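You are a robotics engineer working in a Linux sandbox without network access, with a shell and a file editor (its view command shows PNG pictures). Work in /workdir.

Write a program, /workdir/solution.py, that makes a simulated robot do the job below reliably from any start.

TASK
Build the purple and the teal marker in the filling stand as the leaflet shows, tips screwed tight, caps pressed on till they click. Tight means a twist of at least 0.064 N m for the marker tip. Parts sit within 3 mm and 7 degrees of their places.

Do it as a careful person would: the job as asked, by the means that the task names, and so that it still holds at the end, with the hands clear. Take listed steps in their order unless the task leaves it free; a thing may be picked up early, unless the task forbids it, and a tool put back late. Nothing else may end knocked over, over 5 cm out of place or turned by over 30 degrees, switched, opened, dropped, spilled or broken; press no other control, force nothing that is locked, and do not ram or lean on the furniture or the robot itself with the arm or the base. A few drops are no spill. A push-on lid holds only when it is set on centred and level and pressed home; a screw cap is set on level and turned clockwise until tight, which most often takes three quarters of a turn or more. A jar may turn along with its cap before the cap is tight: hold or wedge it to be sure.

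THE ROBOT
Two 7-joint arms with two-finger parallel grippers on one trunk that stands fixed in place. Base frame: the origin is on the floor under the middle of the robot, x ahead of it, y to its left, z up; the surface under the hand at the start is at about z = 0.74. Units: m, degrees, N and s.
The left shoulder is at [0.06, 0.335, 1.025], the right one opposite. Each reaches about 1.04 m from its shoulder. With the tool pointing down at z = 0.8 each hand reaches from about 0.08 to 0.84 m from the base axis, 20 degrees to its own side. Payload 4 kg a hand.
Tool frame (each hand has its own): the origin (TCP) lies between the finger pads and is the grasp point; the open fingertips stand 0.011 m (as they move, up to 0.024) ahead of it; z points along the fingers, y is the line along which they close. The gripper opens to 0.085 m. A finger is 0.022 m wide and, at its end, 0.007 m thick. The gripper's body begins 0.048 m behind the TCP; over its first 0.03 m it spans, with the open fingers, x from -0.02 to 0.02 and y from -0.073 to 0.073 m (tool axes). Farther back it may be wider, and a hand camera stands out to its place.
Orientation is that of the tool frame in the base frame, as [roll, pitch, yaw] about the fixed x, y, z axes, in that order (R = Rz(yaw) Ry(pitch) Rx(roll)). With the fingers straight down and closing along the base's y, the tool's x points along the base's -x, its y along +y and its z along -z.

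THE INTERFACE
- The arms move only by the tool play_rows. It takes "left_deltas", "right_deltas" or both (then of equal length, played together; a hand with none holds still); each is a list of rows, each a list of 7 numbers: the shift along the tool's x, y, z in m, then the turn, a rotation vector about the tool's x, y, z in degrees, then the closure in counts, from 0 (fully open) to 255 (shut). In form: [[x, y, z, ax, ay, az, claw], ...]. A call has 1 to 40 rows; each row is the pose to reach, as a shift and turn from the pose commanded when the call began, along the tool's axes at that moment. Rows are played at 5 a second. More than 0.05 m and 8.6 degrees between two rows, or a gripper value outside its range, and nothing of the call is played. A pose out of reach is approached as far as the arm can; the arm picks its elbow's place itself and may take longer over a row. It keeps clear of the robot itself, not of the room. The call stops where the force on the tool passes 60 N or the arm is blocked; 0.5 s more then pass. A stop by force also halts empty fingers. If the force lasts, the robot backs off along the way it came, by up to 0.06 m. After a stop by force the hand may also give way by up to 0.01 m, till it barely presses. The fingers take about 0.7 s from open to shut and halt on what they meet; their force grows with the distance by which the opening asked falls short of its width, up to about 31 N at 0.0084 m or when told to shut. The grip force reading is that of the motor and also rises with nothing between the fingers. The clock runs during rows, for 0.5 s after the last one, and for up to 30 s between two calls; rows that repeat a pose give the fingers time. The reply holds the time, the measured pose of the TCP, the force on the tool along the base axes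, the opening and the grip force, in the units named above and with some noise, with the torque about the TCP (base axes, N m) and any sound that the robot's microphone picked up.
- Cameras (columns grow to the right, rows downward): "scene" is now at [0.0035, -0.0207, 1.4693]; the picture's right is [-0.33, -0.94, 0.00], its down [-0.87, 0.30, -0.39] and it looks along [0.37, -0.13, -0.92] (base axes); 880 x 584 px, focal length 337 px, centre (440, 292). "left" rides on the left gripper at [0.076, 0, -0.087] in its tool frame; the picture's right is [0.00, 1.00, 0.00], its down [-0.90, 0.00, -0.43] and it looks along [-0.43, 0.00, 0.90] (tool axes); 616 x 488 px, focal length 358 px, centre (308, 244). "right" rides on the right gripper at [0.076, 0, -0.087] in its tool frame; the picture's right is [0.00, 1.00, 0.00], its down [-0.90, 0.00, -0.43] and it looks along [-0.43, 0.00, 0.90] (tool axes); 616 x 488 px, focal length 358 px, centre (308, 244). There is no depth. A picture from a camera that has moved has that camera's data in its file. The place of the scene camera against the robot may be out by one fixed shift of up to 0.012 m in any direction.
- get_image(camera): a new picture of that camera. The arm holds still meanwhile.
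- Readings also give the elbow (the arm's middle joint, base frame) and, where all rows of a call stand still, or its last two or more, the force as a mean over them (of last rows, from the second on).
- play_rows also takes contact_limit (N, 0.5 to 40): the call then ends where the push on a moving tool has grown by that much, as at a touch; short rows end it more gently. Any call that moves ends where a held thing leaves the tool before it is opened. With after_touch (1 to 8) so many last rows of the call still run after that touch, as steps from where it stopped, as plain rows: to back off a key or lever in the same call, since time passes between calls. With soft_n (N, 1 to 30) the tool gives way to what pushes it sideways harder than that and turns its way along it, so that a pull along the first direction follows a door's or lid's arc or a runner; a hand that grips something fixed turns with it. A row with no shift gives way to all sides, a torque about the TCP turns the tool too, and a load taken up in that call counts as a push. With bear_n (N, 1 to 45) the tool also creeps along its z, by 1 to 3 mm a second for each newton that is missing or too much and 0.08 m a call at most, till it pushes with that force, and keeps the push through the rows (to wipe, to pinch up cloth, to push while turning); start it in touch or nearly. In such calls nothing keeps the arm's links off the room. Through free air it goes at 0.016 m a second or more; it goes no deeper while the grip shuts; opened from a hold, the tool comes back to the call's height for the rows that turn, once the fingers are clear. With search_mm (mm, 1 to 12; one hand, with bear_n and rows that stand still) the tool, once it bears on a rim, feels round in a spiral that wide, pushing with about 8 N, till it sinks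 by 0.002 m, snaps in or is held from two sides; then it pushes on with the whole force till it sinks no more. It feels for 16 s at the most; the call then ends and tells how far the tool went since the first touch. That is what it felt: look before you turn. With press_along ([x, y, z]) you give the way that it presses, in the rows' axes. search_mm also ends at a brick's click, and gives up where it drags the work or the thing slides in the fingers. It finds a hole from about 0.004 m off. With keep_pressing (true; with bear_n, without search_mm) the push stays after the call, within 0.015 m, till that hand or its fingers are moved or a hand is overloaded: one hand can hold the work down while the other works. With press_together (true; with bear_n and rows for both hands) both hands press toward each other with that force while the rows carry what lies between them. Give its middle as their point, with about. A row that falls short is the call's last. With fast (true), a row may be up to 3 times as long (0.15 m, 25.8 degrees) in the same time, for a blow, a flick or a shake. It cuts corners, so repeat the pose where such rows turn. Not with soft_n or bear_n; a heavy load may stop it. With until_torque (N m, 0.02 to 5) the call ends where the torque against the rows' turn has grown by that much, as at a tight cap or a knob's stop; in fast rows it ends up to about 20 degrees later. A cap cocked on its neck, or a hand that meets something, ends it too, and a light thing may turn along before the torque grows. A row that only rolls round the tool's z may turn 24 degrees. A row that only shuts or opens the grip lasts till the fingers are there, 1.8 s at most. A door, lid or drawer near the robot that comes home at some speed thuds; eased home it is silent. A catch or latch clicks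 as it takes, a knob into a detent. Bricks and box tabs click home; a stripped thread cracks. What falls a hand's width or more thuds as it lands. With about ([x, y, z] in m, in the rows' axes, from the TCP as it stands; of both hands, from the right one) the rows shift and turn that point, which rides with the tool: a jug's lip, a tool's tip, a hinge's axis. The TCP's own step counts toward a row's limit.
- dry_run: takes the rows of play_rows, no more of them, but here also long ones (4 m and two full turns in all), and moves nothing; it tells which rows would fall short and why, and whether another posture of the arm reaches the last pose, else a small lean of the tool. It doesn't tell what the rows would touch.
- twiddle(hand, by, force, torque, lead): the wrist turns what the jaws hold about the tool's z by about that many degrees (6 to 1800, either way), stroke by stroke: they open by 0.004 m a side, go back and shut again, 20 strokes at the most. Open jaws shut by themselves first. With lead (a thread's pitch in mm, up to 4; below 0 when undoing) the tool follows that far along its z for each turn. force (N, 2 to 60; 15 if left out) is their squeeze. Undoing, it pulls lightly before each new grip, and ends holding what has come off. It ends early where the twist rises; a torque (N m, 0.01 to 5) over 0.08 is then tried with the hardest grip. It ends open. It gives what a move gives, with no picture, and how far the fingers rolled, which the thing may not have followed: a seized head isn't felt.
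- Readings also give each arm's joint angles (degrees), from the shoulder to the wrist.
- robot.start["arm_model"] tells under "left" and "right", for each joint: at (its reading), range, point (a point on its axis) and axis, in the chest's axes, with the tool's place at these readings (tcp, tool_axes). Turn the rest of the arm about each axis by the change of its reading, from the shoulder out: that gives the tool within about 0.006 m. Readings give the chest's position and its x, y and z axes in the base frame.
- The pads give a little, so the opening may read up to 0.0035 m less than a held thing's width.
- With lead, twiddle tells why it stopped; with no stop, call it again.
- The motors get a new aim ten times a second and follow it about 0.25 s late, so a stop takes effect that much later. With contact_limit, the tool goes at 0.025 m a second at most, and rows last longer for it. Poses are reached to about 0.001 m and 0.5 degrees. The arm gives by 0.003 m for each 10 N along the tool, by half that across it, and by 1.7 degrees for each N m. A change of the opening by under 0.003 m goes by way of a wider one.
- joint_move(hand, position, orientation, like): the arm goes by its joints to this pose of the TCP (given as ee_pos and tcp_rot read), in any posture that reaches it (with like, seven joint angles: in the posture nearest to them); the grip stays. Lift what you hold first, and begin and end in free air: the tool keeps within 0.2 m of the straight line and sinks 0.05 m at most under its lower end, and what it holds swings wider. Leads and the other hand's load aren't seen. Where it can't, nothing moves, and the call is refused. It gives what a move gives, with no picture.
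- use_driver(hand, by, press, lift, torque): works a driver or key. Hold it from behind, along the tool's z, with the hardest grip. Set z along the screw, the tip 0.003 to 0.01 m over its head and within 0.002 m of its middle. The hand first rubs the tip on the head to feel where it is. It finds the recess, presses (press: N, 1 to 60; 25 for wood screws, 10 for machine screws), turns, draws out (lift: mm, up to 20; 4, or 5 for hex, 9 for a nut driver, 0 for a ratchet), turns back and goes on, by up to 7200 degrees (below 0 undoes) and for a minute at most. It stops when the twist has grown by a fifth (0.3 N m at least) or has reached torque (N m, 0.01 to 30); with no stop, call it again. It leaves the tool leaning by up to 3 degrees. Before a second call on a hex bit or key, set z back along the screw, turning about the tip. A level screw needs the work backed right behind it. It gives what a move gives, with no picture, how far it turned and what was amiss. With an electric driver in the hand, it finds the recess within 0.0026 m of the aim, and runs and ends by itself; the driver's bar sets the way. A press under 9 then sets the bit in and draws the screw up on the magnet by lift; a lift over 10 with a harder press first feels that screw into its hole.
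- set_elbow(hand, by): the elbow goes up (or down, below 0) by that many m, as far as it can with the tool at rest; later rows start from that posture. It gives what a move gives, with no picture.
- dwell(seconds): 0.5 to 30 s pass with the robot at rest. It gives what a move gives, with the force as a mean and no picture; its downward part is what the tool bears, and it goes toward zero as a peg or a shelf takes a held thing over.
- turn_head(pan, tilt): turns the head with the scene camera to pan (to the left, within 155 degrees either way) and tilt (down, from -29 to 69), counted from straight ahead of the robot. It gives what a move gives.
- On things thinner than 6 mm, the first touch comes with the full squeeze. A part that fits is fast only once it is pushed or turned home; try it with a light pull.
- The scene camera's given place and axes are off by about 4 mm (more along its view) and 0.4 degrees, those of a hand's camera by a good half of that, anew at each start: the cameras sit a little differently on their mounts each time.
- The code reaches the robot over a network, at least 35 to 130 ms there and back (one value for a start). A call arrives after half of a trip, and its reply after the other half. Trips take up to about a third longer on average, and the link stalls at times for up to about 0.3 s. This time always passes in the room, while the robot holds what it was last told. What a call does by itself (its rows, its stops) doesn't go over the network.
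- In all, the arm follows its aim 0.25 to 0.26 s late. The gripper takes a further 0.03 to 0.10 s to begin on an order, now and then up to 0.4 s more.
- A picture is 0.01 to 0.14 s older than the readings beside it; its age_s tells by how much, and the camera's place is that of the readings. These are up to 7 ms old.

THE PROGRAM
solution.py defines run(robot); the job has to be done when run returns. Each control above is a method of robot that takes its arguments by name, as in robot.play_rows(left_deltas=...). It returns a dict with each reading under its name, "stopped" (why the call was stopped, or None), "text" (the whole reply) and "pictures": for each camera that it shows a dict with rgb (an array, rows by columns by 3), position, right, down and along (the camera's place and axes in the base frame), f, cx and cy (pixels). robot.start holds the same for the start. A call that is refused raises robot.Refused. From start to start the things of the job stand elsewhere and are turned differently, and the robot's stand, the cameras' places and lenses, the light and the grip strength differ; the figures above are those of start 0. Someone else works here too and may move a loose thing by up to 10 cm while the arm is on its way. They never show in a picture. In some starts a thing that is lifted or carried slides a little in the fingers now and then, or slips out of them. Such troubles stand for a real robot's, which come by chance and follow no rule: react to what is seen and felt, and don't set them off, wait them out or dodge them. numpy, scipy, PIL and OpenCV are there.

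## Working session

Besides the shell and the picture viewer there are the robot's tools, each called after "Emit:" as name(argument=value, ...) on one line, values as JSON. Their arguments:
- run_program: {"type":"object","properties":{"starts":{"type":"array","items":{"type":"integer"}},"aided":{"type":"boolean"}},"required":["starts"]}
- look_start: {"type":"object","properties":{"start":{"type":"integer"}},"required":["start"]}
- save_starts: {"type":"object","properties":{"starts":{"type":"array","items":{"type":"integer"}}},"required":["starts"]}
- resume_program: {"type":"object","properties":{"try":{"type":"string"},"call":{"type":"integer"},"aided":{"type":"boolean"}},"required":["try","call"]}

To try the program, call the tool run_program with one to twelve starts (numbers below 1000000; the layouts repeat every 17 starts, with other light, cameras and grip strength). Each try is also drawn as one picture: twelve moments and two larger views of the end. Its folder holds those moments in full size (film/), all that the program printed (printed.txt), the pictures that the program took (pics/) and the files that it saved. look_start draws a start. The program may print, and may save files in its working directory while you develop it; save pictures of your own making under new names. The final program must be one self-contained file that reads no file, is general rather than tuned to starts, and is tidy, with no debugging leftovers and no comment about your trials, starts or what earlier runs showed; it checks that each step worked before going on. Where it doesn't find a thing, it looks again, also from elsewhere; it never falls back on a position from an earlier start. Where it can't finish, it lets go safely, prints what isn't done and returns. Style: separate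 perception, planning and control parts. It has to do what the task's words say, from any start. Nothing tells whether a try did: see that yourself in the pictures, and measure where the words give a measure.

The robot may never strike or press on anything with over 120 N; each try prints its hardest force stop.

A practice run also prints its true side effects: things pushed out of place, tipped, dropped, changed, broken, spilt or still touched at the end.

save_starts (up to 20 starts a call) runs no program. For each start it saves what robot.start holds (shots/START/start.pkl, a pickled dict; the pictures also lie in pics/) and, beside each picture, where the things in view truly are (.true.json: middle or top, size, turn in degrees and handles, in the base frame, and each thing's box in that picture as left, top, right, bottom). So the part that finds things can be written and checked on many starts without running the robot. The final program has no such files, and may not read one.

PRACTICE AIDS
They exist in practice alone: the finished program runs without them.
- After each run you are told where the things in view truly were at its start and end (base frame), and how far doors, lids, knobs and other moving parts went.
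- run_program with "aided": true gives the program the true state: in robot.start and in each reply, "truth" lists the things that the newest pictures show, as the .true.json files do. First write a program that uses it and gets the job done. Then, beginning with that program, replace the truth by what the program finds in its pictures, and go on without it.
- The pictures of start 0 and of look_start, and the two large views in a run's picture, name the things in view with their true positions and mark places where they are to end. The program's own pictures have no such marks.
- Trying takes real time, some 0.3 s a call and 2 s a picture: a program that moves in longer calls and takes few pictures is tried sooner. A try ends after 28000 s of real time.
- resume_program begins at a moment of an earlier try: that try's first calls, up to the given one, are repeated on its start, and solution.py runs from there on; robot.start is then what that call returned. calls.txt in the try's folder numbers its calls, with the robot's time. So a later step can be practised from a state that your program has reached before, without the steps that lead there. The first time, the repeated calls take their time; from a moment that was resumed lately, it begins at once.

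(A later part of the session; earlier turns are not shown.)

```bash
cd /workdir; cat src/31_fitting.py src/32_finding.py
```

```text
# ======================================================================================
# Perception: fitting the models to pictures
# ======================================================================================

class Silhouette:
    """A convex piece of a thing as one view shows it."""

    def __init__(self, view, thing, corners, colour, coloured):
        pixels = view.project(corners)
        order = cv2.convexHull(pixels.astype(np.float32), returnPoints=False)[:, 0]
        self.thing, self.colour, self.coloured = thing, colour, coloured
        self.corners, self.polygon = corners[order], pixels[order]
        self.distance = view.distance(corners.mean(0))

    def near(self, low, high):
        return np.all(self.polygon.max(0) > low) and np.all(self.polygon.min(0) < high)

    def outline(self, spacing=2.5):
        """Points along the outline, and the outward directions there in the picture."""
        sides = np.roll(self.polygon, -1, 0) - self.polygon
        lengths = np.linalg.norm(sides, axis=1) + 1e-9
        ends = np.cumsum(lengths)
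        marks = np.arange(spacing / 2, ends[-1], max(spacing, ends[-1] / 150))
        side = np.searchsorted(ends, marks)
        share = (1 - (ends[side] - marks) / lengths[side])[:, None]
        points = (1 - share) * self.corners[side] + share * np.roll(self.corners, -1, 0)[side]
        return points, np.c_[sides[side, 1], -sides[side, 0]] / lengths[side, None]


def silhouettes(view, things):
    """The pieces of the things, from far to near."""
    pieces = [Silhouette(view, thing, *piece) for thing in things for piece in thing.pieces()]
    return sorted(pieces, key=lambda piece: -piece.distance)


def find_edges(view, pixels, normals, colour, reach):
    """Looks along each normal for the place where the colour ends, to a fraction of a pixel.
    Returns the distances to those places and whether each one was found."""
    offsets = np.arange(-reach - 3, reach + 3.01, 0.5)
    profiles = view.sample(pixels[:, None] + offsets[None, :, None] * normals[:, None])
    score = np.clip(colour_score(profiles, colour), 0, 0.6)
    drop = (score[:, :-12] + score[:, 2:-10] + score[:, 4:-8]
            - score[:, 8:-4] - score[:, 10:-2] - score[:, 12:])
    best = np.argmax(drop - 0.3 * np.abs(offsets[6:-6]) / reach, 1)
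    row = np.arange(len(pixels))
    window = profiles[row[:, None], best[:, None] + np.arange(13)]
    inner, outer = window[:, :3].mean(1), window[:, -3:].mean(1)
    found = ((colour_score(inner, colour) > COLOUR_THRESHOLD + 0.03)
             & (colour_score(outer, colour) < COLOUR_THRESHOLD - 0.03) & (drop[row, best] > 0.55))
    contrast = inner - outer
    cover = (np.einsum("nkc,nc->nk", window - outer[:, None], contrast)
             / (np.sum(contrast ** 2, 1)[:, None] + 1e-6))
    return offsets[best + 6] + (np.clip(cover[:, 2:11], -0.1, 1.1).sum(1) - 4.5) / 2, found


def find_contours(view, pixels, normals, reach):
    """Like find_edges, but for the sharpest change of any kind: a glancing view of a glossy part
    shows reflections in place of its colour."""
    offsets = np.arange(-reach - 1, reach + 1.01, 0.5)
    along = np.array([-1.0, 0.0, 1.0])[:, None, None, None] * (normals[:, ::-1] * [1, -1])[:, None]
    profiles = np.log(40 + np.mean([
        view.sample(pixels[:, None] + offsets[None, :, None] * normals[:, None] + step)
        for step in along], 0))
    change = np.linalg.norm(profiles[:, 3:] - profiles[:, :-3], axis=-1)
    middles = offsets[:-3] + 0.75
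    best = 1 + np.argmax((change * (1 - 0.4 * np.abs(middles) / reach))[:, 1:-1], 1)
    before, peak, after = change[np.arange(len(pixels))[:, None], best[:, None] + (-1, 0, 1)].T
    fraction = np.clip((after - before) / np.maximum(4 * peak - 2 * (before + after), 1e-6), -1, 1)
    return middles[best] + fraction / 2, (peak > 0.1) & (peak >= np.maximum(before, after) - 0.01)


def outlines(view, things, others, held):
    """For each piece of the things: the points of its outline that the view can show, and the
    directions there that lead out of the colour. A held part's plain pieces count all round."""
    pieces = silhouettes(view, [*things, *others])
    for piece in pieces:
        if piece.thing not in things or not piece.near(0, view.size):
            continue
        points, normals = piece.outline()
        pixels = view.project(points)
        clear = view.contains(pixels, 5)
        if not held:
            clear[clear] = ~view.fingers[tuple(np.round(pixels[clear]).astype(int).T[::-1])]
        on_colour = np.zeros(len(points), bool)
        for other in pieces:
            if other is piece or not other.near(pixels.min(0) - 3, pixels.max(0) + 3):
                continue
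            outside = outside_by(other.polygon, pixels + 1.5 * normals)
            same = other.coloured and other.colour == piece.colour
            if same and not piece.coloured and other.distance > piece.distance:
                on_colour |= outside < -1.5
            elif same or other.distance < piece.distance:
                clear &= outside > 1.5
        if not piece.coloured:
            clear, normals = clear & (on_colour | held), -normals
        if clear.any():
            yield piece, points[clear], normals[clear]


class Edges:
    """The edges of some things in one view, paired with points of their models."""

    def __init__(self, view, things, others, reach, held):
        self.view, self.held, self.expected, self.groups = view, held, 0, []
        for piece, points, normals in outlines(view, things, others, held):
            pixels = view.project(points)
            offsets, found = (find_contours(view, pixels, normals, reach) if held
                              else find_edges(view, pixels, normals, piece.colour, reach))
            self.expected += len(points)
            self.groups.append((things.index(piece.thing),
                                transform(inverse(piece.thing.pose), points[found]),
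                                (pixels + offsets[:, None] * normals)[found], normals[found]))

    def errors(self, things):
        return np.concatenate([np.zeros(0)] + [
            np.sum((self.view.project(transform(things[index].pose, points)) - pixels) * normals, 1)
            for index, points, pixels, normals in self.groups
        ]) - (0.0 if self.held else self.view.camera.edge_bias)


@dataclass
class Fit:
    things: list
    matched: np.ndarray     # for each view, how many edge points lie on the fitted outline
    expected: np.ndarray    # and how many should

    @property
    def thing(self):
        return self.things[-1]

    def good(self, share=0.5, least=15):
        return self.matched.sum() >= max(share * self.expected.sum(), least)


def fit_edges(model, count, views, others=(), reaches=(8, 4, 2), held=False):
    """Fits model(values) -> things to the views. The values count in standard deviations."""
    def residuals(trial):
        things = model(trial)
        errors = np.concatenate([edge.errors(things) for edge in edges])
        return np.r_[np.sign(errors) * slack * np.sqrt(np.log1p((errors / slack) ** 2)), trial]

    values = np.zeros(count)
    for reach in reaches:
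        edges = [Edges(view, model(values), others, reach, held) for view in views]
        slack = reach / 4
        values = least_squares(residuals, values, method="lm", max_nfev=30 * count, ftol=1e-4).x
    things = model(values)
    return Fit(things, np.array([np.sum(np.abs(edge.errors(things)) < 1.0) for edge in edges]),
               np.array([edge.expected for edge in edges]))


def nudge(frame, values, spread):
    """A small motion along and about the axes of a frame, as a motion in the base frame."""
    amounts = values * np.array(spread)
    return frame @ shift(*amounts[:3]) @ turn(*amounts[3:]) @ inverse(frame)


def refine(thing, views, others, spread, frame=None, **options):
    """Fits one thing. The spread tells how far it may be off along and about the frame's axes."""
    frame = shift(*thing.middle()) if frame is None else frame
    return fit_edges(lambda values: [thing.at(nudge(frame, values, spread) @ thing.pose)],
                     6, views, others, **options)


ON_THE_LEVEL = (0.01, 0.01, 0.0, 0.0, 0.0, 10.0)


def refine_resting(part, views, others, **options):
    """Fits a part that stays on its floor. An upright round one has no turn to be seen."""
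    turns = part.lying() or part.kind is BARREL
    return refine(part, views, others, (*ON_THE_LEVEL[:5], ON_THE_LEVEL[5] * turns), **options)


class Overlap:
    """How well one view shows a thing's pieces of a colour where they should be."""
    COLOURED, PLAIN, HIDDEN = 1, 2, 3

    def __init__(self, view, thing, colour, others=(), held=False):
        pieces = silhouettes(view, [thing, *others])
        own = [piece for piece in pieces if piece.thing is thing and piece.colour == colour]
        pixels = np.vstack([piece.polygon for piece in own])
        low = np.maximum(pixels.min(0).astype(int) - 8, 0)
        high = np.minimum(pixels.max(0).astype(int) + 10, view.size)
        self.area = self.score = self.filled = self.on_table = 0.0
        self.seen = False
        if np.any(high - low < 10):
            return
        window = np.s_[low[1]:high[1], low[0]:high[0]]
        labels = np.zeros((high - low)[::-1], np.uint8)
        explained = np.zeros_like(labels)
        for piece in pieces:
            if piece in own:
                fill(labels, piece.polygon - low, self.COLOURED if piece.coloured else self.PLAIN)
            elif piece.near(low, high):
                fill(labels, piece.polygon - low, self.HIDDEN)
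                fill(explained, piece.polygon - low, int(piece.coloured and piece.colour == colour))
        labels[(explained > 0) & (labels == self.COLOURED)] = self.HIDDEN
        if not held:
            labels[view.fingers[window]] = self.HIDDEN
        inside, plain, hidden = (labels == k for k in (self.COLOURED, self.PLAIN, self.HIDDEN))
        body = inside | plain
        self.area = inside.sum()
        whole = max(cv2.contourArea(piece.polygon.astype(np.float32)) for piece in own)
        self.seen = body.sum() > max(0.4 * whole, 60)
        if not self.seen:
            return
        coloured, table = view.colours[colour][window], view.table[window]
        around = grown(body, 8) & ~body
        hits = np.sum(inside & coloured) + np.sum(plain & ~coloured & ~table)
        self.filled = hits / body.sum()
        self.score = hits / (body.sum() + np.sum(coloured & around & ~grown(hidden, 2)))
        self.on_table = np.mean(table[around])
        self.centroid = np.argwhere(inside if inside.any() else body).mean(0)[::-1] + low


def agreement(thing, colour, views, others=()):
    """The overlap score over all views that see the thing, from 0 to 1, with the worst quarter
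    left out (something may stand in front). It takes two views."""
    overlaps = [Overlap(view, thing, colour, others) for view in views]
    scores = sorted(overlap.score for overlap in overlaps if overlap.seen)
    return np.mean(scores[len(scores) // 4:]) if len(scores) > 1 else 0.0


def calibrate(camera, stand, views, others, known_height):
    """Finds how the camera sits on its mount from views of the stand's two patches."""
    def model(values):
        camera.mount = start @ nudge(np.eye(4), values[6:12], (0.003,) * 3 + (0.3,) * 3)
        camera.edge_bias = 0.3 + 0.1 * values[12]
        spread = (0.01, 0.01, 0.0 if known_height else 0.003, 0.0, 0.0, 5.0)
        return [stand.at(nudge(shift(*stand.middle()), values[:6], spread) @ stand.pose)]

    start = camera.mount
    fit = fit_edges(model, 13, views, others, reaches=(12, 6, 3, 2))
    seen = fit.expected > 30
    camera.calibrated = bool(seen.sum() > 2 and np.all(fit.matched[seen] > fit.expected[seen] / 2))
    if not camera.calibrated:
        camera.mount = start
    return fit.thing


# ======================================================================================
# Perception: finding the things
# ======================================================================================

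def blobs(view, colour, ignored=False):
    """The patches of a colour: middle, area, and direction of the long axis, in pixels."""
    mask = (view.colours[colour] & ~(view.fingers | ignored)).astype(np.uint8)
    count, labels, stats, middles = cv2.connectedComponentsWithStats(mask)
    for label in range(1, count):
        left, top, width, height, area = stats[label]
        if area >= 40:
            spots = np.argwhere(labels[top:top + height, left:left + width] == label)[:, ::-1]
            yield middles[label], area, np.linalg.eigh(np.cov(spots.T))[1][:, 1]


def find_stand(views, table, built):
    """The stand with what is built in it, by its two patches. None if it is not seen."""
    top = table + STAND_SIZE[2]
    guesses = []
    for view in views:
        spots = [[view.at_height(middle, top) for middle, _, _ in blobs(view, colour)]
                 for colour in COLOURS]
        for purple, teal in itertools.product(*spots):
            if abs(np.linalg.norm(teal - purple) - 0.08) < 0.012:
                pose = shift(*(purple + teal) / 2) @ turn(z=heading(teal - purple))
                guesses.append(Stand(pose @ shift(y=-PATCHES["teal"][:, 1].mean()), built))

    def score(stand):
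        return min(agreement(stand, colour, views) for colour in COLOURS)

    fitted = [refine(stand, views, (), ON_THE_LEVEL).thing
              for stand in sorted(guesses, key=score, reverse=True)[:3]]
    best = max(fitted, key=score, default=None)
    return best if best and score(best) > 0.5 else None


def resting_parts(kind, colour, floor, direction):
    """The ways in which a part can rest on a level surface; lying, it points along a heading."""
    if kind is CARTRIDGE:
        yield Part(kind, colour, shift(z=floor + BLOCK_FLOOR), (BLOCK_HEIGHT - BLOCK_FLOOR, 1.0))
    else:
        yield Part(kind, colour, shift(z=floor))
    for way in (direction, direction + 180):
        yield Part(kind, colour, shift(z=floor + kind.width / 2) @ turn(z=way) @ turn(y=90))


def guess_parts(view, kind, colour, floor, others):
    """Parts that would explain a patch of colour in one view."""
    for middle, area, axis in blobs(view, colour):
        spot = view.at_height(middle, floor + kind.width / 2)
        direction = heading(view.at_height(middle + axis, spot[2]) - spot)
        if not (WORK_AREA[0] < spot[0] < WORK_AREA[1] and WORK_AREA[2] < spot[1] < WORK_AREA[3]):
            continue
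        for part in resting_parts(kind, colour, floor, direction):
            body = next(corners for corners, _, coloured in part.pieces() if coloured).mean(0)
            part = part.at(shift(*view.at_height(middle, body[2]) - body) @ part.pose)
            overlap = Overlap(view, part, colour, others)
            if overlap.seen and 0.5 * overlap.area < area < 1.7 * overlap.area:
                error = view.at_height(middle, body[2]) - view.at_height(overlap.centroid, body[2])
                yield part.at(shift(*error) @ part.pose)


def find_parts(wanted, views, floors, others):
    """Finds as many of the wanted (kind, colour) as it can, each at most once."""
    candidates = []
    for (kind, colour), floor in itertools.product(wanted, floors):
        guesses = []
        for view in views:
            for part in guess_parts(view, kind, colour, floor, others):
                if not any(np.linalg.norm(part.middle() - other.middle()) < 0.003
                           and part.pose[:3, 2] @ other.pose[:3, 2] > 0.99 for other in guesses):
                    guesses.append(part)
        guesses.sort(key=lambda part: -agreement(part, colour, views, others))
        candidates += [refine_resting(part, views, others, reaches=(6, 3)).thing
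                       for part in guesses[:4]]

    def score(part):
        rivals = [other for other in found.values() if other.key != part.key]
        known = [*others, *rivals]
        on_sheet = floors[0] + 0.008 > part.corners()[:, 2].min() and max(
            Overlap(view, part, part.colour, known).on_table for view in views) < 0.15
        taken = any(np.linalg.norm(part.middle() - other.middle()) < 0.015 for other in rivals)
        return 0.0 if on_sheet or taken else agreement(part, part.colour, views, known)

    # The clearest part is settled first; a second round judges each in the light of all others.
    found = {}
    for _ in range(2):
        remaining = candidates
        while remaining:
            scores = [score(part) for part in remaining]
            best = remaining[int(np.argmax(scores))]
            found.pop(best.key, None)
            if max(scores) > 0.6:
                found[best.key] = best
            remaining = [part for part in remaining if part.key != best.key]
    return found


WORK_AREA = (0.15, 1.0, -0.55, 0.60)
NEAR_EDGE = 0.30     # nothing tall stands between the robot and this x
TALL = 0.6
CELL = 0.0025
GRID = (round((WORK_AREA[1] - WORK_AREA[0]) / CELL), round((WORK_AREA[3] - WORK_AREA[2]) / CELL))


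def cells(points):
    """The (row, column) of the height maps that each point lies over, as fractions."""
    return (np.asarray(points)[..., :2] - (WORK_AREA[0], WORK_AREA[2])) / CELL


def cell_under(points):
    """The index into the height maps for each point."""
    return tuple(np.clip(np.round(cells(points)).astype(int), 0, np.subtract(GRID, 1)).T)


def footprint(corners):
    mask = np.zeros(GRID, np.uint8)
    fill(mask, hull(cells(corners)[:, ::-1]), 1)
    return mask > 0


def map_clutter(views, table, known):
    """How high the things that are not known may stand. A place is free where some view sees bare
    table through it, or low wooden things below it. What no view clears counts as tall."""
    def plan_of(view, mask, level):
        lens = np.array([[view.focal, 0, view.centre[0]], [0, view.focal, view.centre[1]], [0, 0, 1]])
        plane = np.array([[0, CELL, WORK_AREA[0]], [CELL, 0, WORK_AREA[2]],
                          [0, 0, table + level], [0, 0, 1]])
        return cv2.warpPerspective(mask.view(np.uint8), lens @ (inverse(view.pose) @ plane)[:3],
                                   GRID[::-1], flags=cv2.INTER_NEAREST | cv2.WARP_INVERSE_MAP)

    heights, mirrors = np.full(GRID, TALL, np.float32), np.zeros(GRID, np.float32)
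    for level in np.arange(0.15, -0.001, -0.005):
        low = level < BLOCK_HEIGHT
        free = sum(plan_of(view, view.table if low else view.table | view.wood, level)
                   for view in views) > 0
        heights[free] = level
        if level < 0.05:
            # The sides of a shiny thing mirror the table, so only its top fails to clear.
            looks = sum(plan_of(view, ~view.fingers, level) for view in views)
            mirrors = np.maximum(mirrors, (level + 0.005) * (~free & (looks > 1)), dtype=np.float32)
    heights = np.maximum(heights, mirrors)
    before_table = heights[:round((NEAR_EDGE - WORK_AREA[0]) / CELL)]
    np.minimum(before_table, 0.05, out=before_table)
    for corners in (corners for thing in known for corners in thing.solids()):
        heights[grown(footprint(corners), 3)] = 0.0
    return cv2.morphologyEx(heights, cv2.MORPH_OPEN, np.ones((3, 3), np.uint8))
```

```bash
cd /workdir; cat src/33_checking.py src/41_paths.py
```

```text
# ======================================================================================
# Perception: keeping track of the things
# ======================================================================================

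def is_missing(thing, colour, view, others):
    overlap = Overlap(view, thing, colour, others)
    return overlap.seen and overlap.filled < 0.3


def scene_changed(scene, view, near):
    """Whether a view shows that a thing has left its place or come close to a point."""
    things = scene.things()
    if any(is_missing(scene.stand, colour, view, scene.loose.values()) for colour in COLOURS) or any(
            is_missing(part, part.colour, view, scene.things(key))
            for key, part in scene.loose.items()):
        return True
    known = np.zeros(view.rgb.shape[:2], np.uint8)
    for piece in silhouettes(view, things):
        fill(known, piece.polygon, 1)
    for colour in COLOURS:
        for middle, area, _ in blobs(view, colour, ignored=grown(known, 8)):
            spot = view.at_height(middle, scene.table + 0.015)
            size = area * (view.distance(spot) / view.focal) ** 2
            if (size > 0.01 ** 2 and np.linalg.norm((spot - near)[:2]) < 0.15
                    and scene.clutter[cell_under(spot)] == 0):
                return True
    return False


def track_resting(part, views, others):
    """The exact pose of a loose part. None if the last view doesn't show it near its place."""
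    fit = refine_resting(part, views, others, reaches=(12, 6, 3, 2))
    overlap = Overlap(views[-1], fit.thing, part.colour, others)
    return fit.thing if (overlap.score > 0.55 if overlap.seen else fit.good()) else None


def between_pads(held):
    """A part's pose in the tool frame once the pads have centred it and turned it square."""
    axis = unit(held.pose[:3, 2] * [1, 0, 1])
    across = np.array([0.0, np.copysign(1.0, held.pose[1, 1]), 0.0])
    pose = np.eye(4)
    pose[:3, :3] = np.column_stack([cross(across, axis), across, axis])
    return Part(*held.key, placed(pose, held.middle() * [1, 0, 1] - axis * held.kind.length / 2))


def track_held(view, others):
    """The pose of the hand's load in the tool frame. It can slide and turn between the pads.
    None if the view doesn't show it there."""
    pads = view.tool @ shift(z=0.012)
    part = view.load.at(view.tool @ view.load.pose)

    def score(trial):
        return Overlap(view, trial, part.colour, others, held=True).score

    def fitted(guess, spread):
        return refine(guess, [view], others, (spread, 0.0003, spread, 0.0, 600 * spread, 0.0),
                      frame=pads, reaches=(8, 4, 2), held=True)

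    fit = fitted(part, 0.0005)
    if not fit.good(0.7):
        slid = [part.at(nudge(pads, np.array([x, 0, z, 0, angle, 0]), 1.0) @ part.pose)
                for x, z, angle in itertools.product(
                    (-0.008, -0.004, 0, 0.004, 0.008), (-0.008, -0.004, 0, 0.004, 0.008, 0.012),
                    (-24, -12, 0, 12, 24))]
        fits = [fitted(guess, 0.004) for guess in sorted(slid, key=score, reverse=True)[:4]]
        fit = max([fit, *fits], key=lambda trial: 2 * trial.matched[0] - trial.expected[0])
    return part.at(inverse(view.tool) @ fit.thing.pose) if fit.good(0.4) else None


def fit_marker(stand, colour, views, others, top_spread=0.0):
    """Fits the stand, the play of one marker in its socket, and the height of its top part.
    Returns the stand and the fit."""
    def model(values):
        motion = nudge(shift(*stand.middle()), values[:6], ON_THE_LEVEL)
        play = shift(*values[6:8] * 0.0003)
        parts = [part.at(play @ motion @ part.pose) for part in stand.marker(colour)]
        parts[-1:] = [part.at(raised(part.pose, values[8] * top_spread)) for part in parts[-1:]]
        return [rest.at(motion @ rest.pose), *stacked(parts)]

    rest = stand.with_marker(colour, [])
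    fit = fit_edges(model, 9, views, others, reaches=(10, 5, 2))
    return fit.things[0].with_marker(colour, fit.things[1:]), fit


def measure_top(stand, colour, views, others):
    """The stand with the top part of one marker at the height where the views show it.
    None if that part is not on the marker."""
    def lifted(height):
        *below, top = stand.marker(colour)
        pose = raised(stand.seat(top.kind, colour).pose, height)
        return stand.with_marker(colour, [*below, top.at(pose)])

    def score(trial):
        return np.mean([Overlap(view, trial, colour, others).score for view in views])

    guess = max(map(lifted, np.arange(0.0, 0.021, 0.002)), key=score)
    stand, fit = fit_marker(guess, colour, views, others, top_spread=0.003)
    bare = stand.with_marker(colour, stand.marker(colour)[:-1])
    return stand if fit.good() and score(stand) > max(score(bare), 0.6) else None


# ======================================================================================
# Planning: what the arms reach, and their ways from pose to pose
# ======================================================================================

SIDE_SIGN = {"left": 1.0, "right": -1.0}
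UPPER_ARM, FOREARM = 0.4208, 0.3143
MAX_STRETCH = 0.715
BLOCKED = 100.0            # the cost of what can't be done
MARGINS = ((0.002, BLOCKED), (0.005, 6.0), (0.009, 2.0), (0.014, 0.7))    # and of coming so close


def shoulder(side):
    return np.array([0.06, SIDE_SIGN[side] * 0.335, 1.025])


def wrist(tool):
    return tool[:3, 3] - WRIST_BEHIND_TCP * tool[:3, 2]


def top_elbow(side, tool):
    """Where the elbow is when it stands as high as it can."""
    reach = wrist(tool) - shoulder(side)
    stretch, way = np.linalg.norm(reach), unit(reach)
    along = min((UPPER_ARM ** 2 - FOREARM ** 2 + stretch ** 2) / (2 * stretch), UPPER_ARM - 1e-4)
    return shoulder(side) + along * way + np.sqrt(UPPER_ARM ** 2 - along ** 2) * unit(UP - way * way[2])


@dataclass
class Posture:
    """How an arm stands at a tool pose when its elbow is up."""
    stretch: float     # from shoulder to wrist
    twist: float       # of the forearm
    bend: float        # of the wrist
    roll: float        # of the hand

    @classmethod
    def at(cls, side, tool):
        reach, elbow = wrist(tool) - shoulder(side), top_elbow(side, tool) - shoulder(side)
        forearm, pointing = unit(reach - elbow), tool[:3, 2]
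        hinge = unit(cross(forearm, pointing))
        return cls(np.linalg.norm(reach), angle_about(forearm, unit(cross(elbow, forearm)), hinge),
                   np.degrees(np.arccos(np.clip(forearm @ pointing, -1.0, 1.0))),
                   angle_about(-pointing, hinge, -tool[:3, 1]))

    def cost(self):
        """Zero for an easy posture, about one near a limit."""
        shares = np.array([(self.stretch - 0.67) / (MAX_STRETCH - 0.67), (0.36 - self.stretch) / 0.06,
                           (abs(self.twist) - 60) / 55, (40 - self.bend) / 18, (self.bend - 94) / 18,
                           (abs(self.roll) - 100) / 50])
        return BLOCKED if shares.max() > 1 else np.maximum(shares, 0).sum()


def drawn_in(side, tool):
    """The pose, moved level toward the shoulder as far as it takes to be in reach."""
    def fits(pose):
        posture = Posture.at(side, pose)
        return posture.stretch <= MAX_STRETCH + 0.005 and posture.bend <= 114

    inward = unit((shoulder(side) - wrist(tool)) * [1, 1, 0])
    for distance in np.arange(0.0, 0.25, 0.005):
        pose = shift(*inward * distance) @ tool
        if fits(pose):
            break
    return pose


def tool_pose(position, yaw, pointing=-UP):
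    """The tool pointing a given way. At yaw 0 the camera is on the robot's side of the hand."""
    return placed(swing(-UP, pointing) @ turn(z=yaw) @ POINTING_DOWN, position)


def tool_yaw(tool):
    return heading((swing(tool[:3, 2], -UP) @ tool)[:3, 0] * -1)


def tool_tilt(tool):
    return np.degrees(np.arccos(np.clip(-tool[2, 2], -1.0, 1.0)))


def parking_pose(side):
    return tool_pose([0.27, SIDE_SIGN[side] * 0.36, 1.06], 180)


def other_side(side):
    return "left" if side == "right" else "right"


class Obstacles:
    """What one hand has to keep clear of: the table, the things on it and the parked other hand."""

    def __init__(self, scene, things, side):
        self.table = scene.table
        heights = scene.clutter.copy()
        parked = transform(parking_pose(other_side(side)), lathe((0.11, -0.5), (0.11, 0.0)))
        solids = [corners for thing in things for corners in thing.solids()]
        for corners in [*solids, parked]:
            under = footprint(corners)
            heights[under] = np.maximum(heights[under], corners[:, 2].max() - scene.table)
        self.floor = max([scene.table + 0.09] + [corners[:, 2].max() for corners in solids]) + 0.02
        widened = [cv2.dilate(heights, disc(round(margin / CELL))) for margin, _ in MARGINS]
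        self.maps = [np.where(wide > 0, wide + 0.4 * margin, 0.0)
                     for wide, (margin, _) in zip(widened, MARGINS)]

    def cost(self, tool, points):
        """How close the points (tool frame) come to anything. Only the pads may skim the table."""
        spots = transform(tool, points)
        heights, under = spots[:, 2] - self.table, cell_under(spots)
        body = heights[points[:, 2] < -0.02].min()
        return max([cost * np.any(heights < tops[under]) for tops, (_, cost) in zip(self.maps, MARGINS)]
                   + [cost * (body < margin + 0.004) for margin, cost in MARGINS])

    def above(self, side, tool, points):
        """The pose, raised as far as it takes to be over everything."""
        lowest = transform(tool, points)[:, 2].min()
        for height in max(self.floor - lowest, 0.0) + np.arange(0.0, 0.13, 0.03):
            pose = drawn_in(side, raised(tool, height))
            if not self.cost(pose, points):
                break
        return pose


def straight(start, goal, step=0.03, angle=8.0):
    """Evenly spaced poses after the start, up to the goal."""
    distance, rotation = gap(start, goal)
    count = int(max(np.ceil(distance / step), np.ceil(rotation / angle), 1))
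    return [blend(start, goal, (i + 1) / count) for i in range(count)]


def sweep(side, start, goal, points, floor, yaw_change, upright, inward):
    """Poses from over the start to over the goal that keep the points (tool frame) over the floor
    height. On the way the tool may stand more upright and swerve inward, toward the shoulder."""
    count = int(max(np.linalg.norm(goal[:2, 3] - start[:2, 3]) / 0.04, abs(yaw_change) / 7,
                    (tool_tilt(start) + tool_tilt(goal)) / 8)) + 1
    poses = []
    for share in np.linspace(0, 1, count + 1):
        midway = np.sqrt(4 * share * (1 - share))
        position = (1 - share) * start[:3, 3] + share * goal[:3, 3]
        position += inward * midway * unit((shoulder(side) - position) * [1, 1, 0])
        pointing = unit((1 - share) * start[:3, 2] + share * goal[:3, 2] - upright * midway ** 2 * UP)
        poses.append(tool_pose(position, tool_yaw(start) + share * yaw_change, pointing))
    height = floor - min((points @ pose[2, :3]).min() for pose in poses)
    return [drawn_in(side, raised(pose, max(height - pose[2, 3], 0.0))) for pose in poses]


def wrist_follows(side, poses, roll):
    """Whether the arm can go through the poses, beginning with the hand at this roll."""
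    postures = [Posture.at(side, pose) for pose in poses]
    rolls = np.unwrap([posture.roll for posture in postures], period=360)
    rolls += 360 * np.round((roll - rolls[0]) / 360)
    return (abs(rolls[-1]) < 175 and np.abs(rolls).max() < max(175, abs(rolls[0]) + 5)
            and all(posture.bend > 12 and abs(posture.twist) < 140 and posture.stretch > 0.27
                    for posture in postures[1:]))


def route(side, start, roll, goal, points, obstacles):
    """The clearest way up from the start, over everything, and down to the goal. None if the arm
    has no way there."""
    short = wrap(tool_yaw(goal) - tool_yaw(start))
    best, least = None, np.inf
    for extra, inward, upright, yaw_change in itertools.product(
            (0.0, 0.06), (0.0, 0.08), (0.0, 1.0), (short, short - np.copysign(360, short))):
        poses = sweep(side, start, goal, points, obstacles.floor + extra, yaw_change, upright, inward)
        if wrist_follows(side, poses, roll):
            costs = [obstacles.cost(pose, points) for pose in poses]
            if sum(costs) < least:
                best, least = [*poses, goal], sum(costs)
            if not any(costs[1:-1]):
                break
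    return best


def camera_over(side, spot, yaw, table):
    """The tool pose from which its camera looks straight down on a spot of the table."""
    tool = turn(z=yaw) @ swing(transform(POINTING_DOWN, CAMERA_AXIS), -UP) @ POINTING_DOWN
    return drawn_in(side, placed(tool, [*spot, table + 0.40] - transform(tool, CAMERA_IN_TOOL)))


def camera_toward(side, point, roll, distance, lean=(0.0, 0.0)):
    """The tool pose, at about this roll, from which its camera looks at a point. The lean makes
    the tool point away from the shoulder and to the left of that."""
    away = heading(point - shoulder(side))
    tool = tool_pose(np.zeros(3), away - 180 + roll, unit(transform(turn(z=away), [*lean, -1.0])))
    in_tool = CAMERA_IN_TOOL + distance * CAMERA_AXIS
    return drawn_in(side, placed(tool, point - transform(tool, in_tool)))


# Where the camera looks down on the table: x, y and the yaw of the left hand (the right mirrors it).
SURVEY_SPOTS = ((0.45, -0.10, 90), (0.58, 0.14, 90), (0.62, 0.06, 180),
                (0.62, -0.24, 180), (0.40, -0.22, 180), (0.40, 0.08, 180))
FURTHER_SPOTS = ((0.33, -0.30, 180), (0.33, -0.05, 180), (0.45, 0.16, 120),
                 (0.68, 0.22, 150), (0.70, -0.08, 210), (0.55, -0.30, 220))
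# From where it looks at the stand to learn how it sits on its mount: roll, distance and lean.
CALIBRATION_VIEWS = ((-100, 0.25, (0.1, -0.6)), (-35, 0.25, (0.1, 0.6)),
                     (35, 0.25, (0.1, -0.6)), (100, 0.25, (0.1, 0.6)))
```

```bash
cd /workdir; cat src/42_planning.py src/50_arm.py
```

```text
# ======================================================================================
# Planning: how a part is taken and where it is set
# ======================================================================================

LEANS = (0, 12, 24, 35, 45, 55, 70, 90, 110, 135, 180)    # of the tool against the part's axis
MAX_LEAN = 55              # with more, a part has to be laid down and taken anew
MAX_TAKING_TILT = 46
PLAY = 0.016               # how much wider than a part the fingers open
NARROW_PLAY = 0.007        # and where there is little room
FLOOR_GAP = 0.002          # between the fingertips and what a part lies on
APPROACH = 0.11            # how far over a part the hand stops to look
STAGING_COST = 5.0
HAND_CHANGE_COST = 1.5


@dataclass(frozen=True, eq=False)
class Move:
    """A place where a hand takes or leaves a part."""
    cost: float = np.inf
    side: str = None
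    tool: np.ndarray = None
    part: Part = None          # as it rests there
    spin: float = None         # about the marker's axis, if the part goes into the marker
    play: float = PLAY


def cheapest(moves):
    return min(moves, key=lambda move: move.cost, default=Move())


def grip(kind, lean, lying, offset=0.0):
    """The tool's pose in the frame of a part that it takes at a lean."""
    sine, cosine = np.sin(np.radians(lean)), np.cos(np.radians(lean))
    reach = fingertip_reach(kind.width)
    direct = abs(lean) <= MAX_LEAN
    along = (kind.front + reach * cosine + PAD_HALF_WIDTH * abs(sine) if direct
             else kind.waist + offset + 0.018 * cosine)
    across = reach * abs(sine) + PAD_HALF_WIDTH * abs(cosine) - kind.width / 2 + FLOOR_GAP
    return (shift(x=np.sign(lean) * across if lying or not direct else 0.0, z=along)
            @ turn(y=lean) @ POINTING_DOWN)


def grips(kind, lying, direct):
    """The grips to choose from, each with a cost of its own."""
    for lean in sorted({wrap(sign * lean) for lean in LEANS for sign in (1, -1)}, key=abs):
        if abs(lean) <= MAX_LEAN:
            yield grip(kind, lean, lying), 0.5 * (lying and lean < 0)
        elif not direct:
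            for offset in (0.0, -0.022, 0.022) if lying and kind.length > 0.08 else (0.0,):
                yield grip(kind, lean, lying, offset), 40 * abs(offset)


def setting_pose(held, target, guard):
    """The tool pose that brings a held part to a target pose, or as near as the fingertips can
    while they stay over the guard height."""
    tool = target @ inverse(held.pose)
    lowest = transform(tool, fingertips(held.kind.width))[:, 2].min()
    return raised(tool, max(guard - lowest, 0.0))


def seating_pose(held, stand, spin):
    """The tool pose that sets a held part into its marker, and the part as it comes to rest."""
    kind = held.kind
    target = raised(stand.seat(*held.key).pose, kind.landing - kind.seat) @ turn(z=spin)
    return setting_pose(held, target, stand.pose[2, 3] + kind.guard), held.at(target)


def free_spots(obstacles, count=2):
    """The roomiest spots of the table within easy reach."""
    room = cv2.distanceTransform((obstacles.maps[0] == 0).view(np.uint8), cv2.DIST_L2, 5) * CELL
    spots = lattice((0.36, 0.56), (-0.26, 0.10), (obstacles.table,) * 2, 0.02)
    merits = np.minimum(room[cell_under(spots)], 0.11) - 0.05 * np.linalg.norm(
        spots[:, :2] - (0.46, -0.12), axis=1)
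    for _ in range(count):
        best = spots[np.argmax(merits)]
        merits[np.linalg.norm(spots - best, axis=1) < 0.08] = -1
        if room[cell_under(best)] > 0.05:
            yield best


class Planner:
    """Plans the way of one part into its marker, by way of the table if no grip serves for both
    taking and setting it."""

    def __init__(self, scene, key, busy_side):
        self.scene, self.key, self.busy_side = scene, key, busy_side
        self.kind, self.colour = key
        things = scene.things(without=key)
        without_marker = [scene.stand.with_marker(self.colour, []), *things[1:]]
        self.obstacles = {side: Obstacles(scene, things, side) for side in SIDE_SIGN}
        self.seat_obstacles = {side: Obstacles(scene, without_marker, side) for side in SIDE_SIGN}
        self.points = {play: hand_points(self.kind.width + play) for play in (PLAY, NARROW_PLAY)}
        self.onward_costs = {}

    def cost(self, side, tool, obstacles, rise=APPROACH, play=PLAY):
        """What it costs a hand to come down to a pose and to leave it again."""
        strain = max(Posture.at(side, pose).cost() for pose in (tool, raised(tool, rise)))
        return strain if strain >= BLOCKED else strain + obstacles[side].cost(tool, self.points[play])

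    def seating(self, side, held):
        """The best way to set a held part into its marker."""
        def move(spin):
            tool, part = seating_pose(held, self.scene.stand, spin)
            if tool_tilt(tool) > MAX_LEAN + 12:
                return Move()
            rise = max(self.kind.mouth - self.kind.landing + 0.035, 0.06)
            return Move(self.cost(side, tool, self.seat_obstacles, rise), side, tool, part, spin)

        return cheapest(map(move, self.kind.spins))

    def rests(self):
        """Ways to leave the part on the table."""
        for spot, way in itertools.product(free_spots(self.obstacles["right"]), range(0, 180, 45)):
            for part in resting_parts(self.kind, self.colour, spot[2], way):
                if part.lying() or (way == 0 and self.kind is not CARTRIDGE):
                    yield part.at(shift(*(spot - part.middle())[:2]) @ part.pose)

    @cached_property
    def stages(self):
        """The ways to leave the part on the table, with the cost of going on from there."""
        return [(part, self.best_grip(part, direct=True).cost + part.lying())
                for part in self.rests()]

    def laying(self, side, held, stages):
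        """The best way to set a held part on the table."""
        def moves():
            for part, cost in stages:
                for spin in (0, 180) if part.lying() else self.kind.spins:
                    target = part.pose @ turn(z=spin)
                    tool = setting_pose(held, target, self.scene.table + FLOOR_GAP / 2)
                    fall = (tool @ held.pose - target)[2, 3]
                    if tool_tilt(tool) < MAX_LEAN + 12 and fall < 0.02 and cost < BLOCKED:
                        yield Move(cost + 500 * fall + self.cost(side, tool, self.obstacles),
                                   side, tool, held.at(target))

        return cheapest(moves())

    def onward(self, side, held, direct=False):
        """The best thing to do with a held part."""
        move = self.seating(side, held)
        if direct or move.cost < STAGING_COST:
            return move
        return cheapest([move, self.laying(
            side, held, [(part, cost + STAGING_COST) for part, cost in self.stages])])

    def taking(self, part):
        """The best way to take a resting part."""
        move = self.best_grip(part, direct=True)
        return move if move.cost < STAGING_COST else self.best_grip(part, direct=False)

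    def best_grip(self, part, direct):
        best, lying = Move(), part.lying()
        for side, (hold, own_cost), spin, play in itertools.product(
                SIDE_SIGN, grips(self.kind, lying, direct), (0, 180) if lying else self.kind.spins,
                (PLAY, NARROW_PLAY)):
            resting = part.at(part.pose @ turn(z=spin))
            tool = resting.pose @ hold
            cost = (own_cost + HAND_CHANGE_COST * (side != self.busy_side) + 2.5 * (play != PLAY)
                    + (tool_tilt(tool) / 40) ** 2)
            if tool_tilt(tool) > MAX_TAKING_TILT or cost >= best.cost:
                continue
            cost += self.cost(side, tool, self.obstacles, play=play)
            if cost < min(best.cost, BLOCKED):
                case = (side, hold.tobytes(), direct)
                if case not in self.onward_costs:
                    self.onward_costs[case] = self.onward(side, part.at(inverse(hold)), direct).cost
                best = cheapest([best, Move(cost + self.onward_costs[case], side, tool, resting,
                                            play=play)])
        return best

    def from_above(self, part, hold, turning=False):
        """The best upright tool pose on a part in its marker; a turning hand needs room all round."""
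        def moves():
            for side in SIDE_SIGN:
                tools = [part.pose @ turn(z=spin) @ hold for spin in ANY_SPIN]
                room = max(self.seat_obstacles[side].cost(tool, self.points[PLAY]) for tool in tools)
                for tool in tools:
                    yield Move(self.cost(side, tool, self.seat_obstacles, 0.04) + turning * room
                               + HAND_CHANGE_COST * (side != self.busy_side)
                               + abs(Posture.at(side, tool).roll) / 300, side, tool, part)

        return cheapest(moves())


# ======================================================================================
# Control: one arm
# ======================================================================================

TOUCH = 4.0                # N: the push at which a gentle move ends
TIGHT_TORQUE = 0.12        # N m, with a good margin over what the tip needs


class Trouble(Exception):
    """A step did not go as planned."""


class Arm:
    """Moves one hand to poses in the base frame and takes its pictures."""

    def __init__(self, robot, side):
        self.robot, self.side = robot, side
        self.claw = 0.0
        self.load = None       # the part between the fingers, with its pose in the tool frame
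        self.read(robot.start)
        self.camera = Camera(robot.start["pictures"][side], self.pose)

    def read(self, reply):
        self.pose = shift(*reply[f"{self.side}_ee_pos"])
        self.pose[:3, :3] = Rotation.from_euler(
            "xyz", reply[f"{self.side}_tcp_rot"], degrees=True).as_matrix()
        self.opening = reply[f"{self.side}_opening"]
        self.elbow = np.array(reply[f"{self.side}_elbow"])
        self.roll = -SIDE_SIGN[self.side] * reply[f"{self.side}_joint angles"][6]
        return reply

    def look(self):
        picture = self.robot.get_image(camera=self.side)["pictures"][self.side]
        return View(picture, self.camera, self.pose, self.opening, self.load)

    def points(self):
        """Points all over the hand and its load, in the tool frame."""
        points = hand_points(max(self.opening, FULL_OPENING * (1 - self.claw / 255)))
        return np.vstack([points, self.load.corners()]) if self.load else points

    def holds(self, kind):
        return -0.0045 < self.opening - kind.width < 0.003

    def play(self, poses, **options):
        """Plays one call from the measured pose, and sees whether the load is still there."""
        steps = [inverse(self.pose) @ pose for pose in poses]
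        rows = [[*step[:3, 3].tolist(), *turn_vector(step).tolist(), self.claw] for step in steps]
        reply = self.read(self.robot.play_rows(**{f"{self.side}_deltas": rows}, **options))
        if self.load and (reply["stopped"] or not self.holds(self.load.kind)):
            self.read(self.robot.dwell(seconds=0.5))
            if not self.holds(self.load.kind):
                self.load = None
                raise Trouble("it slipped out of the fingers")
        return reply

    def keep_elbow_up(self):
        """The elbow wanders as the hand rolls; it must not swing out into the room."""
        top = top_elbow(self.side, self.pose)
        outward = SIDE_SIGN[self.side] * (self.elbow - shoulder(self.side))[1] > 0.03
        if np.linalg.norm(self.elbow - top) > (0.04 if outward else 0.10):
            self.read(self.robot.set_elbow(hand=self.side, by=float(top[2] - self.elbow[2] + 0.01)))

    def follow(self, poses):
        """Goes through the poses in free air, with a pause for the elbow in long turns."""
        dense, last = [], self.pose
        for pose in poses:
            dense += straight(last, pose, 0.04, 7.5)
            last = pose
        while dense:
            dense[:1] = straight(self.pose, dense[0], 0.045, 8.2)
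            count = 1
            while count < min(len(dense), 39) and gap(self.pose, dense[count])[1] < 100:
                count += 1
            leg, dense = dense[:count], dense[count:]
            reply = self.play(leg if dense else leg + leg[-1:])
            distance, angle = gap(self.pose, leg[-1])
            if reply["stopped"] or distance > 0.02 or angle > 6:
                raise Trouble(f"the {self.side} arm stopped short ({reply['stopped']})")
            if len(leg) > 3:
                self.keep_elbow_up()

    def settle(self, goal, tolerance=0.0005):
        """Goes to a pose nearby as exactly as the joints allow."""
        for _ in range(4):
            distance, angle = gap(self.pose, goal)
            if distance < tolerance and angle < 0.6:
                break
            self.follow([goal])

    def creep(self, goal, step=0.003, limit=TOUCH):
        """Goes slowly toward a pose until it touches something. Returns the reply."""
        poses = straight(self.pose, goal, max(step, gap(self.pose, goal)[0] / 38))
        return self.play([*poses, goal], contact_limit=limit)

    def rise(self, height):
        """Goes straight up, slowly at first."""
        start = straight(self.pose, raised(self.pose, min(height, 0.03)), 0.006)
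        self.follow([*start, drawn_in(self.side, raised(self.pose, height))])

    def bear_down(self, force, **options):
        """Pushes straight down on what the load touches. Returns the reply."""
        down = (-UP @ self.pose[:3, :3]).tolist()
        return self.play([self.pose] * 8, bear_n=force, press_along=down, **options)

    def set_opening(self, opening):
        """Sets the opening for the next move."""
        self.claw = float(np.clip(255 * (1 - opening / FULL_OPENING), 0, 255))

    def grasp(self, part):
        self.set_opening(0.0)
        self.play([self.pose] * 3)
        if not self.holds(part.kind):
            raise Trouble("the fingers did not close on it")
        self.load = between_pads(part.at(inverse(self.pose) @ part.pose))

    def release(self, kind):
        self.load = None
        self.set_opening(kind.width + PLAY - 0.002)
        self.play([self.pose] * 3)

    def twiddle(self, angle):
        """Screws what stands between the fingers in (or out, below 0). Returns whether it went tight."""
        reply = self.read(self.robot.twiddle(hand=self.side, by=float(angle), torque=TIGHT_TORQUE,
                                             lead=float(np.copysign(1000 * THREAD_PITCH, angle))))
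        self.set_opening(self.opening)
        return "torque asked for" in (reply["stopped"] or ""), abs(reply["fingers rolled"])
```

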